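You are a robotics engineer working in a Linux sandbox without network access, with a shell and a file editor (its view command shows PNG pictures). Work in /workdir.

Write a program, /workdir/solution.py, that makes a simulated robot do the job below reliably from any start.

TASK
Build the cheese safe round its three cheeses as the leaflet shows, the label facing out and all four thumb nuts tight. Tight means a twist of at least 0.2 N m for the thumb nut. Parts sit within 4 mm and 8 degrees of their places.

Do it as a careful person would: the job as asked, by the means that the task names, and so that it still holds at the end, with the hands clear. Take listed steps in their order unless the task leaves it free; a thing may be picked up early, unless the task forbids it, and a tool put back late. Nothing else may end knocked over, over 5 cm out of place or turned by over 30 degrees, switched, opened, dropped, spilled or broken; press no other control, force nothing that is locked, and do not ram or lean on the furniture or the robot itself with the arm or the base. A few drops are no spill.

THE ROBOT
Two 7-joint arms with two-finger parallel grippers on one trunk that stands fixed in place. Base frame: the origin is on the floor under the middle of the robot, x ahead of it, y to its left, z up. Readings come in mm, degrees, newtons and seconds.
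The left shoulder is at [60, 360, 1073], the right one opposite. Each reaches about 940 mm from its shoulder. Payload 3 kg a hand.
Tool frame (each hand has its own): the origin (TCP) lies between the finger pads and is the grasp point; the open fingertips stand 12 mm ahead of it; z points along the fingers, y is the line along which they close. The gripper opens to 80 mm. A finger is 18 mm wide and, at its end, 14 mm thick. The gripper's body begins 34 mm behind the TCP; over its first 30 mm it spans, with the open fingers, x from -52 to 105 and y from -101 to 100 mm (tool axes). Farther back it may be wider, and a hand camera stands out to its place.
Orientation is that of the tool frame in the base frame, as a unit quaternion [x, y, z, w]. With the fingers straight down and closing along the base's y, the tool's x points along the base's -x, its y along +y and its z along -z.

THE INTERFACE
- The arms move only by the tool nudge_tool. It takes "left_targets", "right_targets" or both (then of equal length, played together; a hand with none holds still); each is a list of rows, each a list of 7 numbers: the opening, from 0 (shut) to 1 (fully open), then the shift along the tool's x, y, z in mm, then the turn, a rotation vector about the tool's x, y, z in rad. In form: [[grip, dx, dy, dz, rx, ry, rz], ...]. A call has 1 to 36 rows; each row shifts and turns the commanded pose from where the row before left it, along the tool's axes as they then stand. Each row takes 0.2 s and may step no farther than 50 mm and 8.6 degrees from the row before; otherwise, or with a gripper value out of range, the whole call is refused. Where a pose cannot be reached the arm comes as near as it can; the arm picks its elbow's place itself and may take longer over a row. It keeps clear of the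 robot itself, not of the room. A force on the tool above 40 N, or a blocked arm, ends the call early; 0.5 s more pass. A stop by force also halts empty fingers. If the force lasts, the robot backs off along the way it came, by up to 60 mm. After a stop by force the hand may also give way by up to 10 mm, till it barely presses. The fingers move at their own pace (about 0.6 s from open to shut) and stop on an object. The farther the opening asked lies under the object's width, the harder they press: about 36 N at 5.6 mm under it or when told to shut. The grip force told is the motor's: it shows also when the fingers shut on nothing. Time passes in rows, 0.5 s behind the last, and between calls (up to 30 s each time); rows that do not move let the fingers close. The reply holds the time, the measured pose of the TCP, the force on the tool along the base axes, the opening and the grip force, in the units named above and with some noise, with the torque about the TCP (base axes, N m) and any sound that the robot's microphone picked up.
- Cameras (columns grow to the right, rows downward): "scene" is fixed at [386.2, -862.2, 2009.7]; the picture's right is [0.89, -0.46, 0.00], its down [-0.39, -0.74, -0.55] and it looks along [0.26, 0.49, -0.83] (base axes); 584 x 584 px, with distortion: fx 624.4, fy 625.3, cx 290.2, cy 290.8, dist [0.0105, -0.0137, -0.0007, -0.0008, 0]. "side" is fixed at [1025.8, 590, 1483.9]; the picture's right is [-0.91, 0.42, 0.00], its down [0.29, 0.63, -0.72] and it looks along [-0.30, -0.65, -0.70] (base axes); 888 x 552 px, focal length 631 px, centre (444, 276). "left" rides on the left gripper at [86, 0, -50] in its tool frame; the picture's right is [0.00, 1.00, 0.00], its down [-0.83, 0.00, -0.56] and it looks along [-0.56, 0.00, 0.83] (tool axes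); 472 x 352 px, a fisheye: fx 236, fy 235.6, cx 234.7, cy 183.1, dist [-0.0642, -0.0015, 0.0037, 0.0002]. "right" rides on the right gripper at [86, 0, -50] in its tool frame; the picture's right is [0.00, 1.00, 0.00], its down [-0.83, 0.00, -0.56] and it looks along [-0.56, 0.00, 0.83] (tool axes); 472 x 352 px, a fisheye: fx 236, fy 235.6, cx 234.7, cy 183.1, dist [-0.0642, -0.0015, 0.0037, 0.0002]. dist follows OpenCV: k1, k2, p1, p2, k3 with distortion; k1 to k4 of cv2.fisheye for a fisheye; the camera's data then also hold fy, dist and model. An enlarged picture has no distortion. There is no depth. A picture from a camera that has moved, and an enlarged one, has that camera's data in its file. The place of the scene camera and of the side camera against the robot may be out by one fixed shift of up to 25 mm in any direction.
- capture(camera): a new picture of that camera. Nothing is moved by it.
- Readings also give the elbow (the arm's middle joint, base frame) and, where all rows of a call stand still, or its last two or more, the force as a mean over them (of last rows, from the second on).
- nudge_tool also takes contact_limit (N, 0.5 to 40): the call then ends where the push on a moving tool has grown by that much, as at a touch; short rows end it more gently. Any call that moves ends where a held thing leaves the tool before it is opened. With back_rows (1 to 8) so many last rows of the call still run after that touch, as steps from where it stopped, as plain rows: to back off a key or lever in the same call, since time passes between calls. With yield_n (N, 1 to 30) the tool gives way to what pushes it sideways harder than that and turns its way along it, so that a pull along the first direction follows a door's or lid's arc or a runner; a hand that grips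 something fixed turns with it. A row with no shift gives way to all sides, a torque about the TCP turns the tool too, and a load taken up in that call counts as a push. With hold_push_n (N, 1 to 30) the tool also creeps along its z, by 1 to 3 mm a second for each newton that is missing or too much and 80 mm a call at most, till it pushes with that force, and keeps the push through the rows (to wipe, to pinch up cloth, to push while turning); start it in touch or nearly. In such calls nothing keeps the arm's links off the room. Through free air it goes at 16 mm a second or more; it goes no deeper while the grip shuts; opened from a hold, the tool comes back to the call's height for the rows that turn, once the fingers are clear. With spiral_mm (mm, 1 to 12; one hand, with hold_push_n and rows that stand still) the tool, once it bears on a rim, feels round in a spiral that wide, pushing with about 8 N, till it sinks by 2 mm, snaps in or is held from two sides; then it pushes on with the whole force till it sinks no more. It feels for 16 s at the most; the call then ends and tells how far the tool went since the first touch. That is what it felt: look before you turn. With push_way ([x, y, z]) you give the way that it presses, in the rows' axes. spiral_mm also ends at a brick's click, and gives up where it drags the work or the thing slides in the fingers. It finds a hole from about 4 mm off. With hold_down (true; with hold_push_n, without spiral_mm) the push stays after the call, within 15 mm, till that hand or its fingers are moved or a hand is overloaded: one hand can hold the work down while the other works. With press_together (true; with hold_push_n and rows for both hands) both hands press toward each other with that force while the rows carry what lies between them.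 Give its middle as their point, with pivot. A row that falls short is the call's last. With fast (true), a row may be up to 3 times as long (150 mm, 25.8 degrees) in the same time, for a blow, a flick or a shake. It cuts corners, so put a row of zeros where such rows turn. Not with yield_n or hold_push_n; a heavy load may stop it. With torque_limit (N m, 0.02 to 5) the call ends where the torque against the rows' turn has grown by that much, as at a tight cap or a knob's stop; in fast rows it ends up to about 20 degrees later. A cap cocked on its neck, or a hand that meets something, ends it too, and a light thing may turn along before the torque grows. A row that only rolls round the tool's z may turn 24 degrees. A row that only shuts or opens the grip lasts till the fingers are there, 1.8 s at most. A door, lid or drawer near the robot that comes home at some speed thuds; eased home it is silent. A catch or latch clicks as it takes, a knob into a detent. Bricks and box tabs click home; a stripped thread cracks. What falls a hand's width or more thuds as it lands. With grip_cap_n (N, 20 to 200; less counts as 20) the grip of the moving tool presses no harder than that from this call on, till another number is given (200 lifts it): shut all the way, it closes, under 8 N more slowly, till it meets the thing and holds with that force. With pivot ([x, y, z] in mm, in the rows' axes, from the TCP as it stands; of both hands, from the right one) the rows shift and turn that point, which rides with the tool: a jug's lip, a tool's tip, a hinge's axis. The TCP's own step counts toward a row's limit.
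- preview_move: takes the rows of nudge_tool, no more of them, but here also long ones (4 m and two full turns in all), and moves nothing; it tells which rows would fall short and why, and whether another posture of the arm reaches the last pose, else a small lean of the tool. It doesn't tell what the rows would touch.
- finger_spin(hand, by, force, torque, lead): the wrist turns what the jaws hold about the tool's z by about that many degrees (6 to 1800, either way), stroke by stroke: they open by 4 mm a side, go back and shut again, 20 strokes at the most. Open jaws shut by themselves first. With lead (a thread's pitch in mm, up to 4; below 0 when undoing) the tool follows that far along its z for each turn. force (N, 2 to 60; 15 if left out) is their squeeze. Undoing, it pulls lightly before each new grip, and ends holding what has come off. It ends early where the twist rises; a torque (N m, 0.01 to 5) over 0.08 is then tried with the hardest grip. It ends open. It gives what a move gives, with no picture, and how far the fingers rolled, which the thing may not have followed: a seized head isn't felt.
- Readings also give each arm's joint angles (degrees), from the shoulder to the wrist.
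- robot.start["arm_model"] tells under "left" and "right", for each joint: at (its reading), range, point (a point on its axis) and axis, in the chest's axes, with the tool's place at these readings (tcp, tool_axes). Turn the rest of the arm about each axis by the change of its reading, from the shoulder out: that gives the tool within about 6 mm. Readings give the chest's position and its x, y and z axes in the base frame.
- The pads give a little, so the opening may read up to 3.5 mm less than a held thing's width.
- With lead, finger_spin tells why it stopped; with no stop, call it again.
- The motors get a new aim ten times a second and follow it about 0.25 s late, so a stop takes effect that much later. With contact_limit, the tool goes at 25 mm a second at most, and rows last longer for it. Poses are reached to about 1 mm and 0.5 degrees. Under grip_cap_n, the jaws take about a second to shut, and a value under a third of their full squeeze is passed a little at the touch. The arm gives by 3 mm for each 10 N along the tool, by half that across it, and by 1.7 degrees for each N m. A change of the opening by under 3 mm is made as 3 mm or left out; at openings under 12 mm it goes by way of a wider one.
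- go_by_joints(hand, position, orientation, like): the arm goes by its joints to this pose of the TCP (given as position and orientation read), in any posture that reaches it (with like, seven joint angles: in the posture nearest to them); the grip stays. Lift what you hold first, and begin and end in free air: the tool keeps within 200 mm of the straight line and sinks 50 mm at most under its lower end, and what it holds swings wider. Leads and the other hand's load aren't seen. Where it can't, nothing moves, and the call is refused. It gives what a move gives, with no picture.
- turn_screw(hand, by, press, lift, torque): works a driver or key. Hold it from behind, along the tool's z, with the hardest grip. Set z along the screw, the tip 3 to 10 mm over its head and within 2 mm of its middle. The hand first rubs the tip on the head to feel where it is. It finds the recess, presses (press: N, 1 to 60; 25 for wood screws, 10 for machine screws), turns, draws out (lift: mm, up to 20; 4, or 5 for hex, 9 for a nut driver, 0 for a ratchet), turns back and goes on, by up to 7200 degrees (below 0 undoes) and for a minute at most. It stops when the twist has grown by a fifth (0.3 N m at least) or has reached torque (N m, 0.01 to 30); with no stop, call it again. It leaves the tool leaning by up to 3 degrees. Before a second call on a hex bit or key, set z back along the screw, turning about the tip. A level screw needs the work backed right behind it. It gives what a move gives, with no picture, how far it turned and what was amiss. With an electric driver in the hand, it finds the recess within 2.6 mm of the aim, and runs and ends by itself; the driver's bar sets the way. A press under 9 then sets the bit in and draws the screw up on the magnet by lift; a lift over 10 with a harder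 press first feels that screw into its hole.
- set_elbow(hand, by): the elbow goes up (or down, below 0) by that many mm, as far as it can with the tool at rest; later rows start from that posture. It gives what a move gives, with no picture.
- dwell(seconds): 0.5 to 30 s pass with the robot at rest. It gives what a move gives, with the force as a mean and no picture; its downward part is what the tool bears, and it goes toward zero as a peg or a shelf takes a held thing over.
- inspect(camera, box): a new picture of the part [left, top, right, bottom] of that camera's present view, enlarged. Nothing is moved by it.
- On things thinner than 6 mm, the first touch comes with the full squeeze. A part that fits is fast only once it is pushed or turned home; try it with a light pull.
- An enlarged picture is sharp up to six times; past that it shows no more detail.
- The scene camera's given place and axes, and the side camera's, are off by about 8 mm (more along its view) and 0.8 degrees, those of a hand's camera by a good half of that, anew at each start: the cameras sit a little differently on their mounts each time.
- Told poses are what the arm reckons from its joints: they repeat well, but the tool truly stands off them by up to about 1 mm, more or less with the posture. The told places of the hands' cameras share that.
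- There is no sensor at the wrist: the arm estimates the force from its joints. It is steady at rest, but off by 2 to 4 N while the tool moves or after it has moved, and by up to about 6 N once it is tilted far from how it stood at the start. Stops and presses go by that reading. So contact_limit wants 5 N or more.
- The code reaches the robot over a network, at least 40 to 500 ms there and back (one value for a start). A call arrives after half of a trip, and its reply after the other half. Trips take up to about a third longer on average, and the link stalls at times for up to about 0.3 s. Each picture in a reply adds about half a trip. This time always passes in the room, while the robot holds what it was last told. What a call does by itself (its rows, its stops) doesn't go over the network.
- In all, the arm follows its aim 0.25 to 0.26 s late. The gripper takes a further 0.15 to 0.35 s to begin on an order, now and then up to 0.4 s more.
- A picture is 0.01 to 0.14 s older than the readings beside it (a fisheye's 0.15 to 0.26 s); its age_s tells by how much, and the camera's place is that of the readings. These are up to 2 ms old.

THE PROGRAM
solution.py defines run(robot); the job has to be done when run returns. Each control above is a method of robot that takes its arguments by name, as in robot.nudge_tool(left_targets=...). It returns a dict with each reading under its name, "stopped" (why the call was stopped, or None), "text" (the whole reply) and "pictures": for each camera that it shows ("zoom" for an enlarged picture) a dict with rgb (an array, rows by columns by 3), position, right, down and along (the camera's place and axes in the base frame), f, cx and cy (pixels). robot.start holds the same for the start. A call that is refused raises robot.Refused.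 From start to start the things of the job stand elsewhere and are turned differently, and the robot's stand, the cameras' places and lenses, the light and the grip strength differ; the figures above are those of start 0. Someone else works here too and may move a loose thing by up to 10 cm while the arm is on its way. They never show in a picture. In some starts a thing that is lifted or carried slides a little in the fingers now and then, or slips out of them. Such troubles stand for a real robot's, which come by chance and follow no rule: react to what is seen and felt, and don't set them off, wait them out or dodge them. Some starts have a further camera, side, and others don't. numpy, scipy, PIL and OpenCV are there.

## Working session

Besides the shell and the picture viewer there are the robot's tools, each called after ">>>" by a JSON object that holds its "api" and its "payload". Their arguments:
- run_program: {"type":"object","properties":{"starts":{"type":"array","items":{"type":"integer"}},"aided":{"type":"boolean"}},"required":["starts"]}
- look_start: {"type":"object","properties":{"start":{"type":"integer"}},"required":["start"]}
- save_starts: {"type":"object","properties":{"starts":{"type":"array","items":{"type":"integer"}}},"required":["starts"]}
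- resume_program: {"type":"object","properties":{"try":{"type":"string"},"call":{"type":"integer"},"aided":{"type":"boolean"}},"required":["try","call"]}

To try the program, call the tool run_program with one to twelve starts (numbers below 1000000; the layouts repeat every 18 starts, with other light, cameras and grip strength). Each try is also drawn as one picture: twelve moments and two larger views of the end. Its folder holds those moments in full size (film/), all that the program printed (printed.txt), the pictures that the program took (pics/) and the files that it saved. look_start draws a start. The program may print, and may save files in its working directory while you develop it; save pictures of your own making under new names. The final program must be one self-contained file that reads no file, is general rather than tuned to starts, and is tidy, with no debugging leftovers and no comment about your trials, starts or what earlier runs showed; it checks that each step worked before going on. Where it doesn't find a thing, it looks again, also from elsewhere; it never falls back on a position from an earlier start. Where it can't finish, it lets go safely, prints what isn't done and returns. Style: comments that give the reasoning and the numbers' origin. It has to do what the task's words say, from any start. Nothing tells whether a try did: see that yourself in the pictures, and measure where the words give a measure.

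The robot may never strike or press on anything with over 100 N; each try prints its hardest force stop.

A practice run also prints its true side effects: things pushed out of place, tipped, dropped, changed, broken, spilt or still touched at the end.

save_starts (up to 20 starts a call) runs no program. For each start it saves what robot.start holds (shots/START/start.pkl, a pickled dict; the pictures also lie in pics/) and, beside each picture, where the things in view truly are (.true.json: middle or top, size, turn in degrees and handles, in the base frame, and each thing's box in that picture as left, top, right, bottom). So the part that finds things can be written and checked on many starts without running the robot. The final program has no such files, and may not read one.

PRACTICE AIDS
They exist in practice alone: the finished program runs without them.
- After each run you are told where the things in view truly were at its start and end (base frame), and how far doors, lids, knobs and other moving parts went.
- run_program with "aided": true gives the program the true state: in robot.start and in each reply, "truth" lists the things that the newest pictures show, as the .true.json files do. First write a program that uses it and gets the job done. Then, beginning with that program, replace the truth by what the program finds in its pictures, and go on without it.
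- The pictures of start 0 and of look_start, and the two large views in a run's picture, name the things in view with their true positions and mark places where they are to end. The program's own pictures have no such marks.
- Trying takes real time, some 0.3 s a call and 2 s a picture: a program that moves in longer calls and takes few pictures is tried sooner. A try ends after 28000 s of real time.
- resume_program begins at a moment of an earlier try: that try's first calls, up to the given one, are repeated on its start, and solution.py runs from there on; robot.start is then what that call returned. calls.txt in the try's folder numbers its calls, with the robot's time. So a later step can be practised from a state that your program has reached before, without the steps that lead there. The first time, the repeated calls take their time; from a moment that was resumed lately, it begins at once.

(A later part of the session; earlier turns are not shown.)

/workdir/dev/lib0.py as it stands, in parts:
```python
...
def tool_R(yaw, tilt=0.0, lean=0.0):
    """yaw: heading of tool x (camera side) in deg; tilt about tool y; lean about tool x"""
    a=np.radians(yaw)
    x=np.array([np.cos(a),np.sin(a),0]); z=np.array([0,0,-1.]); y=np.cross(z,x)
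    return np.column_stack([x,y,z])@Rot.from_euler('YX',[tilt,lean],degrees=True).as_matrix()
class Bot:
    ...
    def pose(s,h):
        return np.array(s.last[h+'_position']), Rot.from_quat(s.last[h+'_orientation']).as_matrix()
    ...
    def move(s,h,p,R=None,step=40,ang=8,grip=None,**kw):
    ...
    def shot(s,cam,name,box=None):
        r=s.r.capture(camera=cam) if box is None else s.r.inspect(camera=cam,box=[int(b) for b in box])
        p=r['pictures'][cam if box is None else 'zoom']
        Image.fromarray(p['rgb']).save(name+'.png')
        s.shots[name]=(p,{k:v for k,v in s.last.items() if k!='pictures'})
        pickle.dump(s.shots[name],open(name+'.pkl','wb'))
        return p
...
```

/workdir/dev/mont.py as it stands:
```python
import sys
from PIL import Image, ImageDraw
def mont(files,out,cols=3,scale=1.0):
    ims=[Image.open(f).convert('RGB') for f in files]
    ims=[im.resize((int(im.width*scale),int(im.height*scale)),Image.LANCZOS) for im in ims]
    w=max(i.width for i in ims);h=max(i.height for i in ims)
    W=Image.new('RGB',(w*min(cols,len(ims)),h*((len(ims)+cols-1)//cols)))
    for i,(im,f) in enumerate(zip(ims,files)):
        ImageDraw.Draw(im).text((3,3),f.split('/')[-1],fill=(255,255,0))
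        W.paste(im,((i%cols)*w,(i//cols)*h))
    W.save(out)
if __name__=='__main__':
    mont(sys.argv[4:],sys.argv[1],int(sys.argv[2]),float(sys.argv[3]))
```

>>> {"api": "run_program", "payload": {"starts": [0,2,5,11,12,14]}}

```text
start 0: the program ran to its end; ended at 14 s after 15 calls; force stops 0; side effects: none; picture: runs/005_start0/film.png
truly, at the start (base frame, mm): cheese safe base middle [801.0, -130.0, 823.0], turned -88.0 degrees; grooved post middle [770.0, 196.0, 805.0], turned -58.0 degrees; grooved post middle [627.0, 131.0, 805.0], turned 57.0 degrees; grooved post middle [747.0, 125.0, 805.0], turned -6.0 degrees; grooved post middle [639.0, 236.0, 805.0], turned -154.0 degrees; slatted rack middle [616.0, -448.0, 754.0], turned -92.0 degrees; goat cheese middle [641.0, -193.0, 763.0], turned -89.0 degrees; ashed cheese middle [642.0, -268.0, 772.0], turned -89.0 degrees; washed cheese middle [639.0, -118.0, 766.0], turned -89.0 degrees; long gauze panel middle [864.0, 286.0, 810.0], turned 9.0 degrees; short gauze panel middle [872.0, 235.0, 810.0], turned 9.0 degrees; short gauze panel middle [880.0, 184.0, 810.0], turned 9.0 degrees; labelled gauze panel middle [888.0, 127.0, 810.0], turned 9.0 degrees; cheese safe roof middle [832.0, -442.0, 757.0], turned -101.0 degrees; thumb nut middle [620.0, -21.0, 749.0], turned -112.0 degrees; thumb nut middle [599.0, 32.0, 749.0], turned -76.0 degrees
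truly, at the end (base frame, mm): cheese safe base middle [801.0, -130.0, 823.0], turned -88.0 degrees; grooved post middle [770.0, 196.0, 805.0], turned -58.0 degrees; grooved post middle [627.0, 131.0, 805.0], turned 57.0 degrees; grooved post middle [747.0, 125.0, 805.0], turned -6.0 degrees; grooved post middle [639.0, 236.0, 805.0], turned -154.0 degrees; slatted rack middle [616.0, -448.0, 754.0], turned -92.0 degrees; goat cheese middle [641.0, -193.0, 763.0], turned -89.0 degrees; ashed cheese middle [642.0, -268.0, 772.0], turned -89.0 degrees; washed cheese middle [639.0, -118.0, 766.0], turned -89.0 degrees; long gauze panel middle [864.0, 286.0, 810.0], turned 9.0 degrees; short gauze panel middle [872.0, 235.0, 810.0], turned 9.0 degrees; short gauze panel middle [880.0, 184.0, 810.0], turned 9.0 degrees; labelled gauze panel middle [888.0, 127.0, 810.0], turned 9.0 degrees; cheese safe roof middle [832.0, -442.0, 757.0], turned -101.0 degrees; thumb nut middle [620.0, -21.0, 749.0], turned -112.0 degrees; thumb nut middle [599.0, 32.0, 749.0], turned -76.0 degrees
1.4 3.0145628452301025 2.7719085216522217
13.7 39.22418189048767

start 2: the program ran to its end; ended at 18 s after 15 calls; force stops 0; side effects: none; picture: runs/005_start2/film.png
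truly, at the start (base frame, mm): cheese safe base middle [817.0, -90.0, 823.0], turned -93.0 degrees; grooved post middle [682.0, 125.0, 805.0], turned -95.0 degrees; grooved post middle [719.0, 208.0, 805.0], turned 103.0 degrees; grooved post middle [605.0, 259.0, 805.0], turned 19.0 degrees; grooved post middle [773.0, 374.0, 805.0], turned 141.0 degrees; slatted rack middle [644.0, -400.0, 754.0], turned -90.0 degrees; goat cheese middle [621.0, -164.0, 763.0], turned -96.0 degrees; ashed cheese middle [613.0, -239.0, 772.0], turned -96.0 degrees; washed cheese middle [629.0, -90.0, 766.0], turned -96.0 degrees; long gauze panel middle [881.0, 273.0, 810.0], turned -25.0 degrees; short gauze panel middle [859.0, 226.0, 810.0], turned -25.0 degrees; short gauze panel middle [838.0, 178.0, 810.0], turned -25.0 degrees; labelled gauze panel middle [814.0, 126.0, 810.0], turned -25.0 degrees; cheese safe roof middle [839.0, -368.0, 757.0], turned -74.0 degrees; thumb nut middle [612.0, -1.0, 749.0], turned -82.0 degrees; thumb nut middle [594.0, 101.0, 749.0], turned -92.0 degrees
truly, at the end (base frame, mm): cheese safe base middle [817.0, -90.0, 823.0], turned -93.0 degrees; grooved post middle [682.0, 125.0, 805.0], turned -95.0 degrees; grooved post middle [719.0, 208.0, 805.0], turned 103.0 degrees; grooved post middle [605.0, 259.0, 805.0], turned 19.0 degrees; grooved post middle [773.0, 374.0, 805.0], turned 141.0 degrees; slatted rack middle [644.0, -400.0, 754.0], turned -90.0 degrees; goat cheese middle [621.0, -164.0, 763.0], turned -96.0 degrees; ashed cheese middle [613.0, -239.0, 772.0], turned -96.0 degrees; washed cheese middle [629.0, -90.0, 766.0], turned -96.0 degrees; long gauze panel middle [881.0, 273.0, 810.0], turned -25.0 degrees; short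 gauze panel middle [859.0, 226.0, 810.0], turned -25.0 degrees; short gauze panel middle [838.0, 178.0, 810.0], turned -25.0 degrees; labelled gauze panel middle [814.0, 126.0, 810.0], turned -25.0 degrees; cheese safe roof middle [839.0, -368.0, 757.0], turned -74.0 degrees; thumb nut middle [612.0, -1.0, 749.0], turned -82.0 degrees; thumb nut middle [594.0, 101.0, 749.0], turned -92.0 degrees
1.3 2.6084649562835693 3.5816328525543213
16.9 40.3125376701355

start 5: the program ran to its end; ended at 17 s after 15 calls; force stops 0; side effects: none; picture: runs/005_start5/film.png
truly, at the start (base frame, mm): cheese safe base middle [812.0, -137.0, 823.0], turned -98.0 degrees; grooved post middle [653.0, 123.0, 805.0], turned -115.0 degrees; grooved post middle [687.0, 187.0, 805.0], turned 81.0 degrees; grooved post middle [738.0, 275.0, 805.0], turned 11.0 degrees; grooved post middle [741.0, 352.0, 805.0], turned -152.0 degrees; slatted rack middle [648.0, -477.0, 754.0], turned -103.0 degrees; goat cheese middle [631.0, -170.0, 763.0], turned -95.0 degrees; ashed cheese middle [624.0, -245.0, 772.0], turned -95.0 degrees; washed cheese middle [638.0, -95.0, 766.0], turned -95.0 degrees; long gauze panel middle [850.0, 229.0, 810.0], turned 25.0 degrees; short gauze panel middle [872.0, 182.0, 810.0], turned 25.0 degrees; short gauze panel middle [894.0, 135.0, 810.0], turned 25.0 degrees; labelled gauze panel middle [918.0, 82.0, 810.0], turned 25.0 degrees; cheese safe roof middle [845.0, -411.0, 757.0], turned -85.0 degrees; thumb nut middle [622.0, -15.0, 749.0], turned -64.0 degrees; thumb nut middle [735.0, 132.0, 749.0], turned -107.0 degrees
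truly, at the end (base frame, mm): cheese safe base middle [812.0, -137.0, 823.0], turned -98.0 degrees; grooved post middle [653.0, 123.0, 805.0], turned -115.0 degrees; grooved post middle [687.0, 187.0, 805.0], turned 81.0 degrees; grooved post middle [738.0, 275.0, 805.0], turned 11.0 degrees; grooved post middle [741.0, 352.0, 805.0], turned -152.0 degrees; slatted rack middle [648.0, -477.0, 754.0], turned -103.0 degrees; goat cheese middle [631.0, -170.0, 763.0], turned -95.0 degrees; ashed cheese middle [624.0, -245.0, 772.0], turned -95.0 degrees; washed cheese middle [638.0, -95.0, 766.0], turned -95.0 degrees; long gauze panel middle [850.0, 229.0, 810.0], turned 25.0 degrees; short gauze panel middle [872.0, 182.0, 810.0], turned 25.0 degrees; short gauze panel middle [894.0, 135.0, 810.0], turned 25.0 degrees; labelled gauze panel middle [918.0, 82.0, 810.0], turned 25.0 degrees; cheese safe roof middle [845.0, -411.0, 757.0], turned -85.0 degrees; thumb nut middle [622.0, -15.0, 749.0], turned -64.0 degrees; thumb nut middle [735.0, 132.0, 749.0], turned -107.0 degrees
1.4 2.498743772506714 2.9930903911590576
16.7 42.21631956100464

start 11: the program ran to its end; ended at 14 s after 15 calls; force stops 0; side effects: none; picture: runs/005_start11/film.png
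truly, at the start (base frame, mm): cheese safe base middle [844.0, -112.0, 823.0], turned -99.0 degrees; grooved post middle [623.0, 128.0, 805.0], turned -59.0 degrees; grooved post middle [616.0, 184.0, 805.0], turned 120.0 degrees; grooved post middle [668.0, 234.0, 805.0], turned 31.0 degrees; grooved post middle [700.0, 347.0, 805.0], turned -164.0 degrees; slatted rack middle [649.0, -458.0, 754.0], turned -89.0 degrees; goat cheese middle [621.0, -176.0, 763.0], turned -95.0 degrees; ashed cheese middle [615.0, -251.0, 772.0], turned -95.0 degrees; washed cheese middle [627.0, -102.0, 766.0], turned -95.0 degrees; long gauze panel middle [871.0, 248.0, 810.0], turned -37.0 degrees; short gauze panel middle [840.0, 207.0, 810.0], turned -37.0 degrees; short gauze panel middle [809.0, 165.0, 810.0], turned -37.0 degrees; labelled gauze panel middle [774.0, 120.0, 810.0], turned -37.0 degrees; cheese safe roof middle [843.0, -446.0, 757.0], turned -96.0 degrees; thumb nut middle [588.0, -7.0, 749.0], turned -91.0 degrees; thumb nut middle [620.0, 47.0, 749.0], turned -69.0 degrees
truly, at the end (base frame, mm): cheese safe base middle [844.0, -112.0, 823.0], turned -99.0 degrees; grooved post middle [623.0, 128.0, 805.0], turned -59.0 degrees; grooved post middle [616.0, 184.0, 805.0], turned 120.0 degrees; grooved post middle [668.0, 234.0, 805.0], turned 31.0 degrees; grooved post middle [700.0, 347.0, 805.0], turned -164.0 degrees; slatted rack middle [649.0, -458.0, 754.0], turned -89.0 degrees; goat cheese middle [621.0, -176.0, 763.0], turned -95.0 degrees; ashed cheese middle [615.0, -251.0, 772.0], turned -95.0 degrees; washed cheese middle [627.0, -102.0, 766.0], turned -95.0 degrees; long gauze panel middle [871.0, 248.0, 810.0], turned -37.0 degrees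; short gauze panel middle [840.0, 207.0, 810.0], turned -37.0 degrees; short gauze panel middle [809.0, 165.0, 810.0], turned -37.0 degrees; labelled gauze panel middle [774.0, 120.0, 810.0], turned -37.0 degrees; cheese safe roof middle [843.0, -446.0, 757.0], turned -96.0 degrees; thumb nut middle [588.0, -7.0, 749.0], turned -91.0 degrees; thumb nut middle [620.0, 47.0, 749.0], turned -69.0 degrees
1.4 2.5187385082244873 2.526484489440918
13.5 37.60019659996033

start 12: the program ran to its end; ended at 16 s after 15 calls; force stops 0; side effects: none; picture: runs/005_start12/film.png
truly, at the start (base frame, mm): cheese safe base middle [827.0, -116.0, 823.0], turned -80.0 degrees; grooved post middle [692.0, 130.0, 805.0], turned -106.0 degrees; grooved post middle [645.0, 185.0, 805.0], turned 78.0 degrees; grooved post middle [603.0, 247.0, 805.0], turned -17.0 degrees; grooved post middle [668.0, 281.0, 805.0], turned 180.0 degrees; slatted rack middle [638.0, -461.0, 754.0], turned -96.0 degrees; goat cheese middle [618.0, -194.0, 763.0], turned -92.0 degrees; ashed cheese middle [616.0, -269.0, 772.0], turned -92.0 degrees; washed cheese middle [621.0, -119.0, 766.0], turned -92.0 degrees; long gauze panel middle [785.0, 218.0, 810.0], turned 2.0 degrees; short gauze panel middle [787.0, 167.0, 810.0], turned 2.0 degrees; short gauze panel middle [789.0, 115.0, 810.0], turned 2.0 degrees; labelled gauze panel middle [791.0, 57.0, 810.0], turned 2.0 degrees; cheese safe roof middle [859.0, -415.0, 757.0], turned -97.0 degrees; thumb nut middle [615.0, -9.0, 749.0], turned -99.0 degrees; thumb nut middle [621.0, 130.0, 749.0], turned -96.0 degrees
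truly, at the end (base frame, mm): cheese safe base middle [827.0, -116.0, 823.0], turned -80.0 degrees; grooved post middle [692.0, 130.0, 805.0], turned -106.0 degrees; grooved post middle [645.0, 185.0, 805.0], turned 78.0 degrees; grooved post middle [603.0, 247.0, 805.0], turned -17.0 degrees; grooved post middle [668.0, 281.0, 805.0], turned 180.0 degrees; slatted rack middle [638.0, -461.0, 754.0], turned -96.0 degrees; goat cheese middle [618.0, -194.0, 763.0], turned -92.0 degrees; ashed cheese middle [616.0, -269.0, 772.0], turned -92.0 degrees; washed cheese middle [621.0, -119.0, 766.0], turned -92.0 degrees; long gauze panel middle [785.0, 218.0, 810.0], turned 2.0 degrees; short gauze panel middle [787.0, 167.0, 810.0], turned 2.0 degrees; short gauze panel middle [789.0, 115.0, 810.0], turned 2.0 degrees; labelled gauze panel middle [791.0, 57.0, 810.0], turned 2.0 degrees; cheese safe roof middle [859.0, -415.0, 757.0], turned -97.0 degrees; thumb nut middle [615.0, -9.0, 749.0], turned -99.0 degrees; thumb nut middle [621.0, 130.0, 749.0], turned -96.0 degrees
1.1 2.4312124252319336 3.1770451068878174
15.4 39.2904212474823

start 14: the program ran to its end; ended at 22 s after 15 calls; force stops 0; side effects: none; picture: runs/005_start14/film.png
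truly, at the start (base frame, mm): cheese safe base middle [820.0, -143.0, 823.0], turned -92.0 degrees; grooved post middle [666.0, 130.0, 805.0], turned -95.0 degrees; grooved post middle [664.0, 189.0, 805.0], turned 103.0 degrees; grooved post middle [612.0, 206.0, 805.0], turned -11.0 degrees; grooved post middle [661.0, 259.0, 805.0], turned -165.0 degrees; slatted rack middle [640.0, -443.0, 754.0], turned -98.0 degrees; goat cheese middle [642.0, -210.0, 763.0], turned -91.0 degrees; ashed cheese middle [641.0, -285.0, 772.0], turned -91.0 degrees; washed cheese middle [643.0, -135.0, 766.0], turned -91.0 degrees; long gauze panel middle [768.0, 189.0, 810.0], turned 35.0 degrees; short gauze panel middle [799.0, 147.0, 810.0], turned 35.0 degrees; short gauze panel middle [829.0, 104.0, 810.0], turned 35.0 degrees; labelled gauze panel middle [862.0, 57.0, 810.0], turned 35.0 degrees; cheese safe roof middle [819.0, -413.0, 757.0], turned -86.0 degrees; thumb nut middle [589.0, -9.0, 749.0], turned -83.0 degrees; thumb nut middle [596.0, 105.0, 749.0], turned -124.0 degrees
truly, at the end (base frame, mm): cheese safe base middle [820.0, -143.0, 823.0], turned -92.0 degrees; grooved post middle [666.0, 130.0, 805.0], turned -95.0 degrees; grooved post middle [664.0, 189.0, 805.0], turned 103.0 degrees; grooved post middle [612.0, 206.0, 805.0], turned -11.0 degrees; grooved post middle [661.0, 259.0, 805.0], turned -165.0 degrees; slatted rack middle [640.0, -443.0, 754.0], turned -98.0 degrees; goat cheese middle [642.0, -210.0, 763.0], turned -91.0 degrees; ashed cheese middle [641.0, -285.0, 772.0], turned -91.0 degrees; washed cheese middle [643.0, -135.0, 766.0], turned -91.0 degrees; long gauze panel middle [768.0, 189.0, 810.0], turned 35.0 degrees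; short gauze panel middle [799.0, 147.0, 810.0], turned 35.0 degrees; short gauze panel middle [829.0, 104.0, 810.0], turned 35.0 degrees; labelled gauze panel middle [862.0, 57.0, 810.0], turned 35.0 degrees; cheese safe roof middle [819.0, -413.0, 757.0], turned -86.0 degrees; thumb nut middle [589.0, -9.0, 749.0], turned -83.0 degrees; thumb nut middle [596.0, 105.0, 749.0], turned -124.0 degrees
1.6 2.5167078971862793 4.277437448501587
20.3 51.25212121009827
```

```bash
cd /workdir; ls -ld --time-style=full-iso runs/*
```

```text
drwxr-xr-x 4 agent agent 4096 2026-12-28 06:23:00.322410749 +0000 runs/002_start0
drwxr-xr-x 4 agent agent 4096 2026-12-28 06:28:47.870395141 +0000 runs/003_start0
drwxr-xr-x 4 agent agent 4096 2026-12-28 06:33:03.726383651 +0000 runs/004_start0
drwxr-xr-x 4 agent agent 4096 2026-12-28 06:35:57.842375832 +0000 runs/005_start0
drwxr-xr-x 4 agent agent 4096 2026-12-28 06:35:57.858375831 +0000 runs/005_start11
drwxr-xr-x 4 agent agent 4096 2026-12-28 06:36:29.978374389 +0000 runs/005_start12
drwxr-xr-x 4 agent agent 4096 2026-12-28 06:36:11.946375198 +0000 runs/005_start14
drwxr-xr-x 4 agent agent 4096 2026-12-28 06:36:29.698374401 +0000 runs/005_start2
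drwxr-xr-x 4 agent agent 4096 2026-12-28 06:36:03.970375557 +0000 runs/005_start5
```

```bash
cd /workdir/runs/005_start14; python3 ../../dev/mont.py /tmp/a.png 4 1 L0.png L1.png L2.png L3.png L4.png R0.png R1.png R2.png R3.png R4.png ../005_start11/L0.png ../005_start5/L3.png; cd /workdir; cat > /tmp/m.py <<'EOF'
from PIL import Image
import numpy as np, pickle
W=Image.new('RGB',(400*4,400*3))
for i in range(12):
    s=pickle.load(open(f'shots/{6+i}/start.pkl','rb'))
    W.paste(Image.fromarray(s['pictures']['scene']['rgb']).resize((400,400),Image.LANCZOS),((i%4)*400,(i//4)*400))
W.save(f'/tmp/b.png')
EOF
python3 /tmp/m.py
```

```text
(no output)
```

View /tmp/a.png

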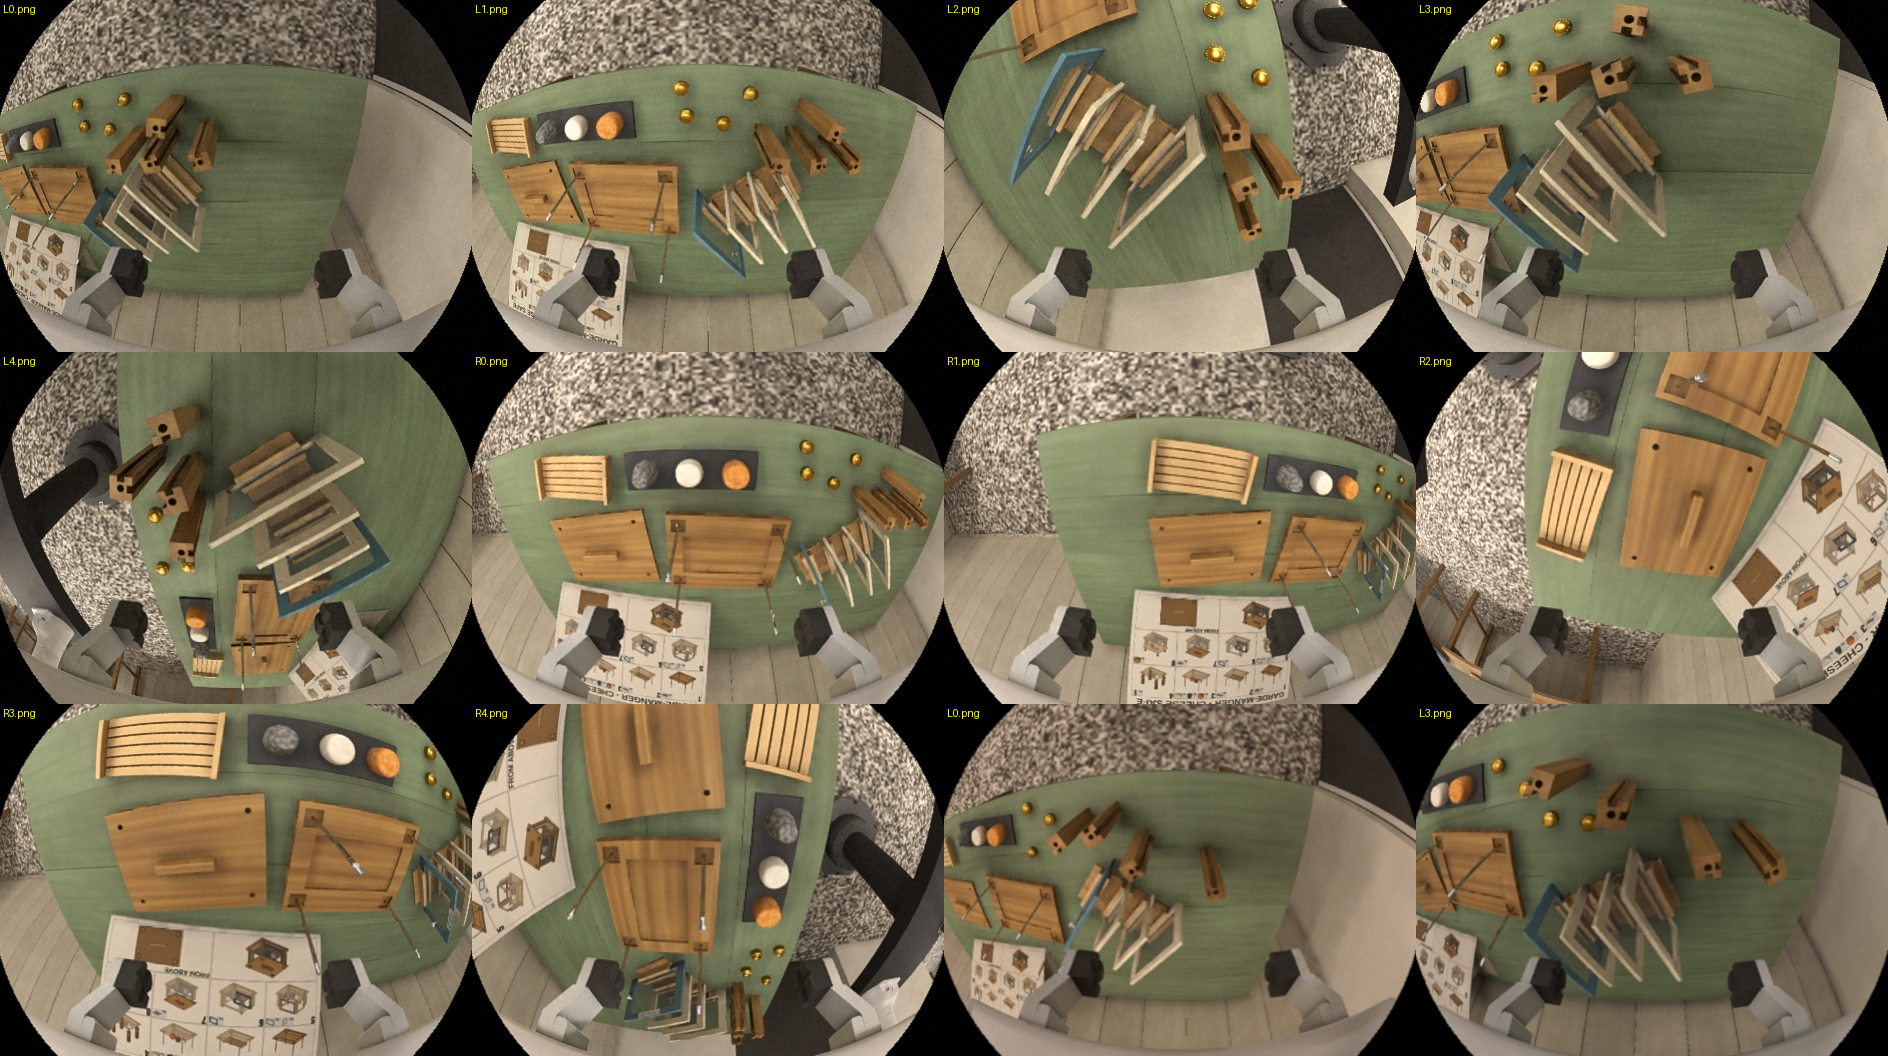

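View /tmp/b.png

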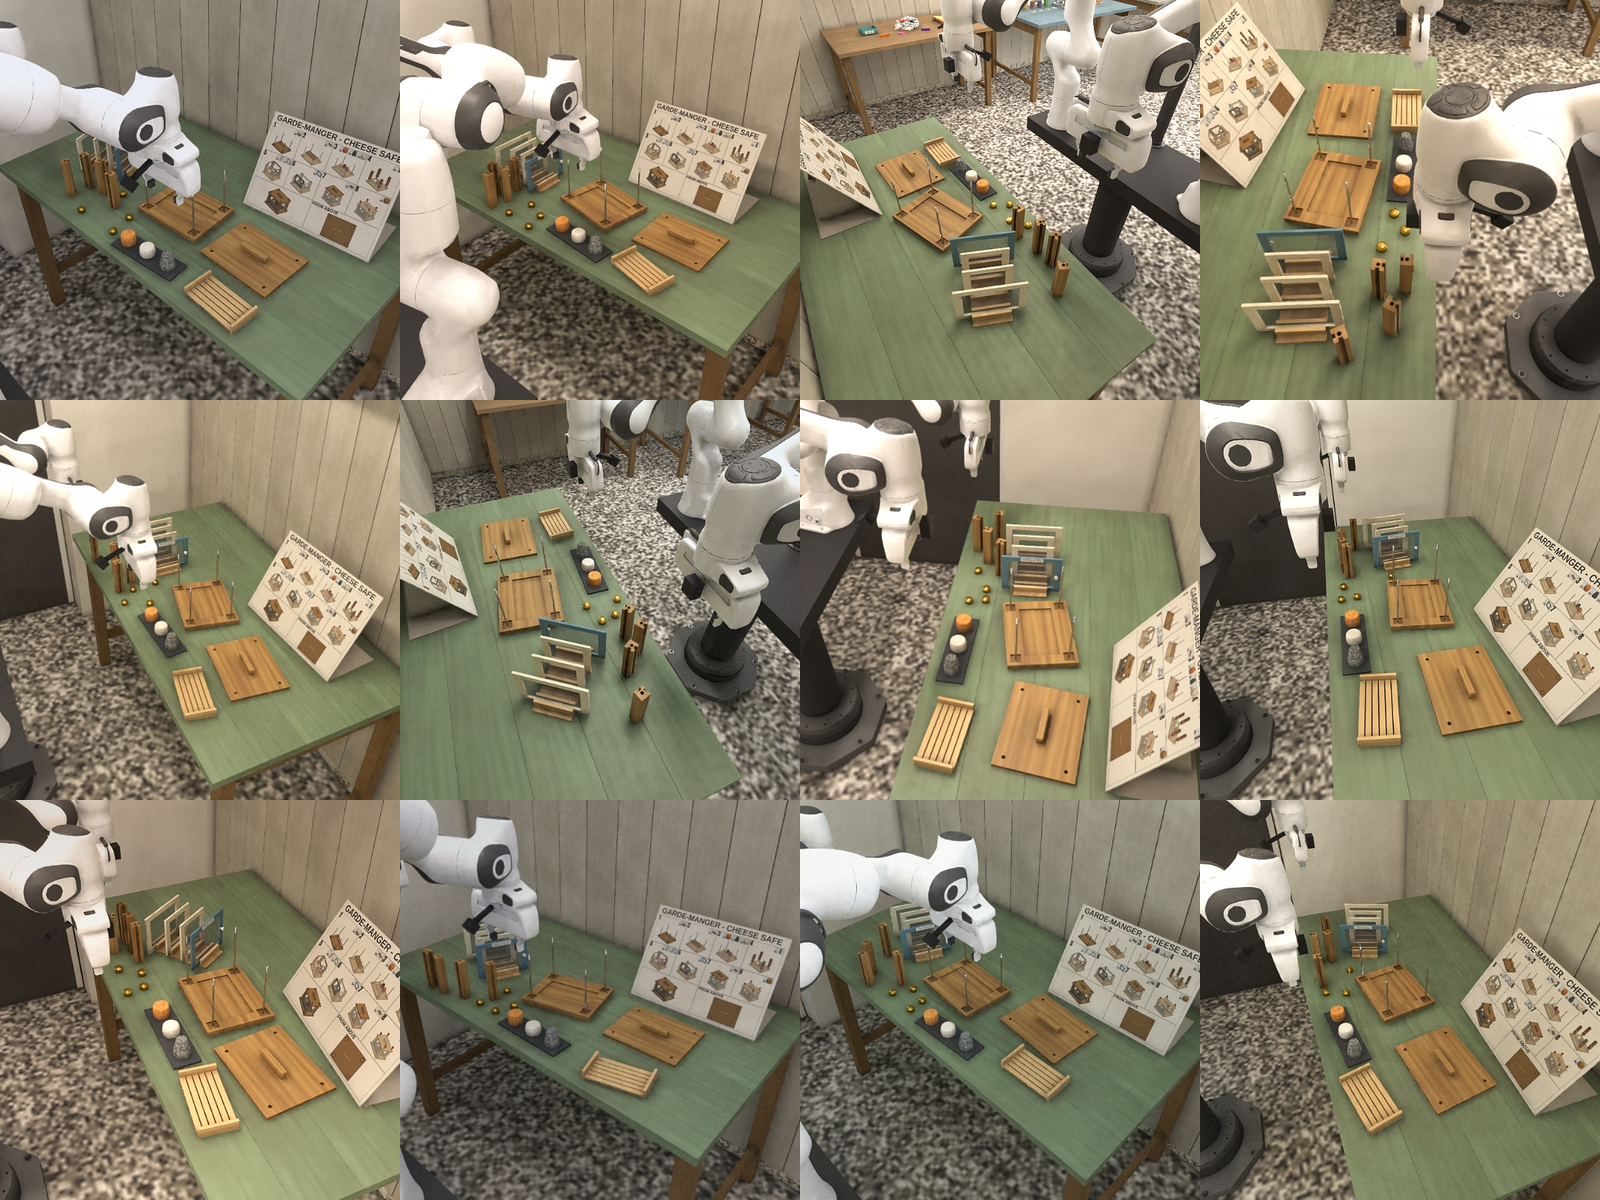

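```bash
cd /workdir/dev; cat >> lib0.py <<'EOF'
def fish_px(b,h,P):
    p,R=b.pose(h); c=p+R@np.array([86,0,-50.]); 
    Rc=R@np.array([[0,1,0],[-.8253,0,-.5646],[-.5646,0,.8253]]).T
    Q=(np.atleast_2d(P)-c)@Rc; r=np.hypot(Q[:,0],Q[:,1]); th=np.arctan2(r,Q[:,2])
    d=th*(1-.0642*th**2-.0015*th**4+.0037*th**6)
    return np.column_stack([234.7+236*d*Q[:,0]/r,183.1+235.6*d*Q[:,1]/r])
def zoom(b,h,name,c,half):
    P=np.array([[sx,sy,sz] for sx in(-1,1) for sy in(-1,1) for sz in(-1,1)])*np.array(half)+np.array(c)
    u=fish_px(b,h,P); lo=np.maximum(u.min(0),0); hi=np.minimum(u.max(0),[472,352])
    try: return b.shot(h,name,[*lo,*hi])
    except Exception as e: print(name,lo,hi,e)
EOF
cat > e4.py <<'EOF'
def run(robot):
    b=Bot(robot)
    rack=np.array([616,-448,754]); roof=np.array([832,-442,750]); base=np.array([801,-130,756])
    H='right'
    def go(h,p,yaw,tilt=0): b.move(h,p,tool_R(yaw,tilt)); b.last=robot.dwell(seconds=0.5)
    go(H,[620,-448,900],180); zoom(b,H,'rack_a',rack,[50,92,14]); zoom(b,H,'roof_a',roof,[110,135,10]); zoom(b,H,'cheese_a',[641,-230,772],[25,70,26])
    go(H,[616,-480,880],270); zoom(b,H,'rack_b',rack,[50,92,14]); zoom(b,H,'rack_b2',rack+[0,-82,0],[50,12,14])
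    go(H,[616,-420,900],95); zoom(b,H,'rack_c',rack,[50,92,14])
    go(H,[810,-400,930],95); zoom(b,H,'roof_c',roof,[110,135,10])
    go(H,[820,-442,930],180); zoom(b,H,'roof_b',roof,[110,135,10]); zoom(b,H,'handle_b',roof+[0,0,12],[20,50,14])
    go(H,[810,-470,930],270); zoom(b,H,'roof_d',roof,[110,135,10]); zoom(b,H,'base_d',base,[100,125,10]); zoom(b,H,'handle_d',roof+[0,0,12],[20,50,14])
    go(H,[790,-200,970],270); zoom(b,H,'base_a',base,[100,125,10]); zoom(b,H,'sock_a',base+[-67,97,0],[20,20,5])
    go(H,[790,-200,970],180); zoom(b,H,'base_b',base,[100,125,10]); zoom(b,H,'sock_b',base+[-67,-97,0],[20,20,5]); zoom(b,H,'sock_b2',base+[73,-93,0],[20,20,5]); b.shot(H,'base_bf')
    go(H,[680,-225,930],180); zoom(b,H,'rod_b',base+[-67,-97,140],[8,8,14]); zoom(b,H,'cheese_b',[641,-193,772],[35,110,26]); zoom(b,H,'base_e',base,[100,125,10])
    go(H,[560,-193,800],180,-30); zoom(b,H,'cheese_c',[641,-193,772],[25,100,26]); zoom(b,H,'sock_c',base+[-67,-97,-6],[30,30,10])
    go(H,[560,-300,1000],180)
    # leaflet
    go(H,[800,-380,1050],180,-35); b.shot(H,'leaf_f'); b.shot(H,'leaf_z',[130,110,340,270])
    go(H,[560,-300,1000],180)
    H='left'
    go(H,[650,131,930],180); zoom(b,H,'post_a',[627,131,868],[22,22,4]); zoom(b,H,'post_a2',[747,125,805],[22,22,68]); zoom(b,H,'nut_a',[599,32,749],[16,16,12]); b.shot(H,'post_af')
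    go(H,[640,131,930],90); zoom(b,H,'post_b',[627,131,868],[22,22,4]); zoom(b,H,'nut_b',[620,-21,749],[16,16,12])
    go(H,[640,131,930],260); zoom(b,H,'post_c',[627,131,868],[22,22,4]); zoom(b,H,'post_c2',[639,236,805],[22,22,68])
    go(H,[780,60,950],250); zoom(b,H,'pan_a',[888,127,810],[90,20,64]); zoom(b,H,'pan_a2',[876,210,810],[90,100,64])
    go(H,[780,210,960],180); zoom(b,H,'pan_b',[876,210,810],[90,100,64])
    go(H,[810,380,950],120); zoom(b,H,'pan_c',[864,286,810],[90,20,64])
    go(H,[700,200,1000],180)
    go(H,[560,0,960],180); go(H,[550,0,790],180,-30); zoom(b,H,'nut_c',[620,-21,749],[16,16,12])
EOF
cat lib0.py e4.py > ../solution.py
```

```text
(no output)
```

>>> {"api": "run_program", "payload": {"starts": [0]}}

```text
start 0: the program ran to its end; ended at 89 s after 82 calls; force stops 0; side effects: none; picture: runs/006_start0/film.png
truly, at the start (base frame, mm): cheese safe base middle [801.0, -130.0, 823.0], turned -88.0 degrees; grooved post middle [770.0, 196.0, 805.0], turned -58.0 degrees; grooved post middle [627.0, 131.0, 805.0], turned 57.0 degrees; grooved post middle [747.0, 125.0, 805.0], turned -6.0 degrees; grooved post middle [639.0, 236.0, 805.0], turned -154.0 degrees; slatted rack middle [616.0, -448.0, 754.0], turned -92.0 degrees; goat cheese middle [641.0, -193.0, 763.0], turned -89.0 degrees; ashed cheese middle [642.0, -268.0, 772.0], turned -89.0 degrees; washed cheese middle [639.0, -118.0, 766.0], turned -89.0 degrees; long gauze panel middle [864.0, 286.0, 810.0], turned 9.0 degrees; short gauze panel middle [872.0, 235.0, 810.0], turned 9.0 degrees; short gauze panel middle [880.0, 184.0, 810.0], turned 9.0 degrees; labelled gauze panel middle [888.0, 127.0, 810.0], turned 9.0 degrees; cheese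 safe roof middle [832.0, -442.0, 757.0], turned -101.0 degrees; thumb nut middle [620.0, -21.0, 749.0], turned -112.0 degrees; thumb nut middle [599.0, 32.0, 749.0], turned -76.0 degrees
truly, at the end (base frame, mm): cheese safe base middle [801.0, -130.0, 823.0], turned -88.0 degrees; grooved post middle [770.0, 196.0, 805.0], turned -58.0 degrees; grooved post middle [627.0, 131.0, 805.0], turned 57.0 degrees; grooved post middle [747.0, 125.0, 805.0], turned -6.0 degrees; grooved post middle [639.0, 236.0, 805.0], turned -154.0 degrees; slatted rack middle [616.0, -448.0, 754.0], turned -92.0 degrees; goat cheese middle [641.0, -193.0, 763.0], turned -89.0 degrees; ashed cheese middle [642.0, -268.0, 772.0], turned -89.0 degrees; washed cheese middle [639.0, -118.0, 766.0], turned -89.0 degrees; long gauze panel middle [864.0, 286.0, 810.0], turned 9.0 degrees; short gauze panel middle [872.0, 235.0, 810.0], turned 9.0 degrees; short gauze panel middle [880.0, 184.0, 810.0], turned 9.0 degrees; labelled gauze panel middle [888.0, 127.0, 810.0], turned 9.0 degrees; cheese safe roof middle [832.0, -442.0, 757.0], turned -101.0 degrees; thumb nut middle [620.0, -21.0, 749.0], turned -112.0 degrees; thumb nut middle [599.0, 32.0, 749.0], turned -76.0 degrees
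200.  970.] err [ 0.7 -0.4  0.4] [-0.   -0.16  0.  ] F [0.2, 0.2, 0.2] w 80.0 0.1 None q [0.4, 43.6, 17.8, 70.5, -13.3, 67.7, -71.4] t 30.7
move right [ 790. -200.  970.] err [-0.2  0.4  0.2] [-0.11  0.23 -0.46] F [-0.6, -0.6, -0.1] w 80.0 0.1 None q [10.5, 42.5, 2.9, 70.3, -2.2, 67.5, 14.0] t 35.3
move right [ 680. -225.  930.] err [-0.1  0.2  0.3] [ 0.46 -0.34  0.23] F [-0.2, -0.1, -0.1] w 80.0 0.1 None q [9.1, 23.7, 3.4, 107.8, -1.5, 48.1, 13.0] t 38.6
move right [ 560. -193.  800.] err [ 0.2 -0.1  0. ] [ 0.12 -0.13 -0.44] F [0.6, -1.1, -0.8] w 80.0 0.1 None q [56.7, 34.9, -38.2, 143.7, -18.8, -20.9, 48.6] t 42.1
move right [ 560. -300. 1000.] err [ 0.  -0.1  0.7] [-0.11  0.11  0.46] F [0.3, -0.7, -1.4] w 80.0 0.1 None q [9.0, -2.5, -2.1, 132.5, -0.2, 50.0, 6.6] t 45.5
move right [ 800. -380. 1050.] err [ 0.3 -0.9  0.3] [ 0.03 -0.02 -0.11] F [0.9, -1.4, 0.8] w 80.0 0.1 None q [4.7, 21.9, -6.5, 105.3, 8.6, 18.1, -7.8] t 48.7
move right [ 560. -300. 1000.] err [0.1 0.8 0.2] [ 0.23 -0.46 -0.34] F [-0.8, -0.8, 0.1] w 80.0 0.1 None q [13.4, -2.6, -6.5, 132.9, -0.2, 49.2, 7.4] t 52.2
move left [650. 131. 930.] err [-0.3  0.2 -0.4] [0.11 0.11 0.11] F [-2.4, 1.6, 0.4] w 80.0 0.1 None q [12.0, 24.1, 10.0, 107.6, -5.5, 48.9, 24.9] t 54.9
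move left [640. 131. 930.] err [0.7 0.2 0.2] [ 0.08 -0.24 -0.08] F [-1.8, 1.0, -1.4] w 80.0 0.1 None q [-0.7, 24.2, 23.9, 109.8, -13.1, 48.5, -60.0] t 60.0
move left [640. 131. 930.] err [ 0.2 -0.1 -0.3] [-0.29  0.35 -0.39] F [-2.1, 1.4, 0.1] w 80.0 0.1 None q [23.4, 22.4, -2.1, 109.7, 1.7, 48.1, 100.0] t 66.7
move left [780.  60. 950.] err [0.  0.5 0.5] [ 0.23 -0.12  0.05] F [-0.8, 1.5, -0.5] w 80.0 0.1 None q [23.0, 52.8, -0.7, 55.3, 0.2, 72.0, 92.7] t 69.7
move left [780. 210. 960.] err [ 0.3 -0.4 -0.2] [-0.34  0.   -0.23] F [-1.3, -0.6, 0.5] w 80.0 0.0 None q [5.1, 40.4, 9.2, 76.0, -6.3, 64.1, 14.7] t 73.8
move left [810. 380. 950.] err [-0.2  0.5  0.3] [ 0.41  0.03 -0.1 ] F [-0.7, 0.8, -0.2] w 80.0 0.2 None q [-12.2, 45.2, 16.0, 70.4, -12.8, 66.2, -55.7] t 77.5
move left [ 700.  200. 1000.] err [ 0.6  1.3 -0.4] [-0.34  0.23 -0.23] F [-0.1, 0.1, 0.4] w 80.0 0.1 None q [1.9, 23.7, 13.7, 97.4, -6.0, 59.7, 17.4] t 81.7
move left [560.   0. 960.] err [ 0.4 -1.3 -0.6] [ 0.11 -0.11  0.11] F [-1.3, 1.2, 0.9] w 80.0 0.1 None q [17.6, 19.8, 19.6, 110.4, -8.5, 51.2, 41.6] t 84.9
move left [550.   0. 790.] err [-0.1 -0.3  0.4] [-0.08 -0.27 -0.14] F [-1.3, 1.7, -0.5] w 80.0 0.1 None q [53.4, 36.3, -20.9, 119.1, -69.3, 6.5, 106.7] t 87.7
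```

```bash
cd /workdir/runs/006_start0; python3 ../../dev/mont.py /tmp/a.png 4 1 rack_b2.png handle_b.png handle_d.png sock_a.png sock_b.png sock_c.png rod_b.png cheese_b.png cheese_c.png leaf_z.png post_a.png post_a2.png post_c.png nut_a.png nut_c.png pan_a.png pan_a2.png pan_b.png pan_c.png base_b.png; python3 -c "
import pickle
for n in ['sock_a','base_bf','base_b']:
    p,r=pickle.load(open(n+'.pkl','rb')); print({k:v for k,v in p.items() if k!='rgb'})"
```

```text
{'position': array([ 790.3, -287.2, 1019.4]), 'right': array([-1.    , -0.0027, -0.0051]), 'down': array([-0.005 ,  0.8248,  0.5654]), 'along': array([ 0.0027,  0.5654, -0.8247]), 'f': 1760.8, 'cx': -42.7, 'cy': -51.0, 'age_s': 0.18}
{'position': array([ 703.9, -199.4, 1020.1]), 'right': array([ 0.0034,  1.    , -0.001 ]), 'down': array([ 0.8281, -0.0022,  0.5605]), 'along': array([ 0.5605, -0.0027, -0.8281]), 'f': 236.0, 'cx': 234.7, 'cy': 183.1, 'fy': 235.6, 'dist': array([-0.0642, -0.0015,  0.0037,  0.0002]), 'model': 'fisheye', 'age_s': 0.184}
{'position': array([ 703.9, -199.4, 1020.1]), 'right': array([ 0.0034,  1.    , -0.001 ]), 'down': array([ 0.8281, -0.0022,  0.5605]), 'along': array([ 0.5605, -0.0027, -0.8281]), 'f': 375.3, 'cx': 100.0, 'cy': 386.8, 'age_s': 0.168}
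```

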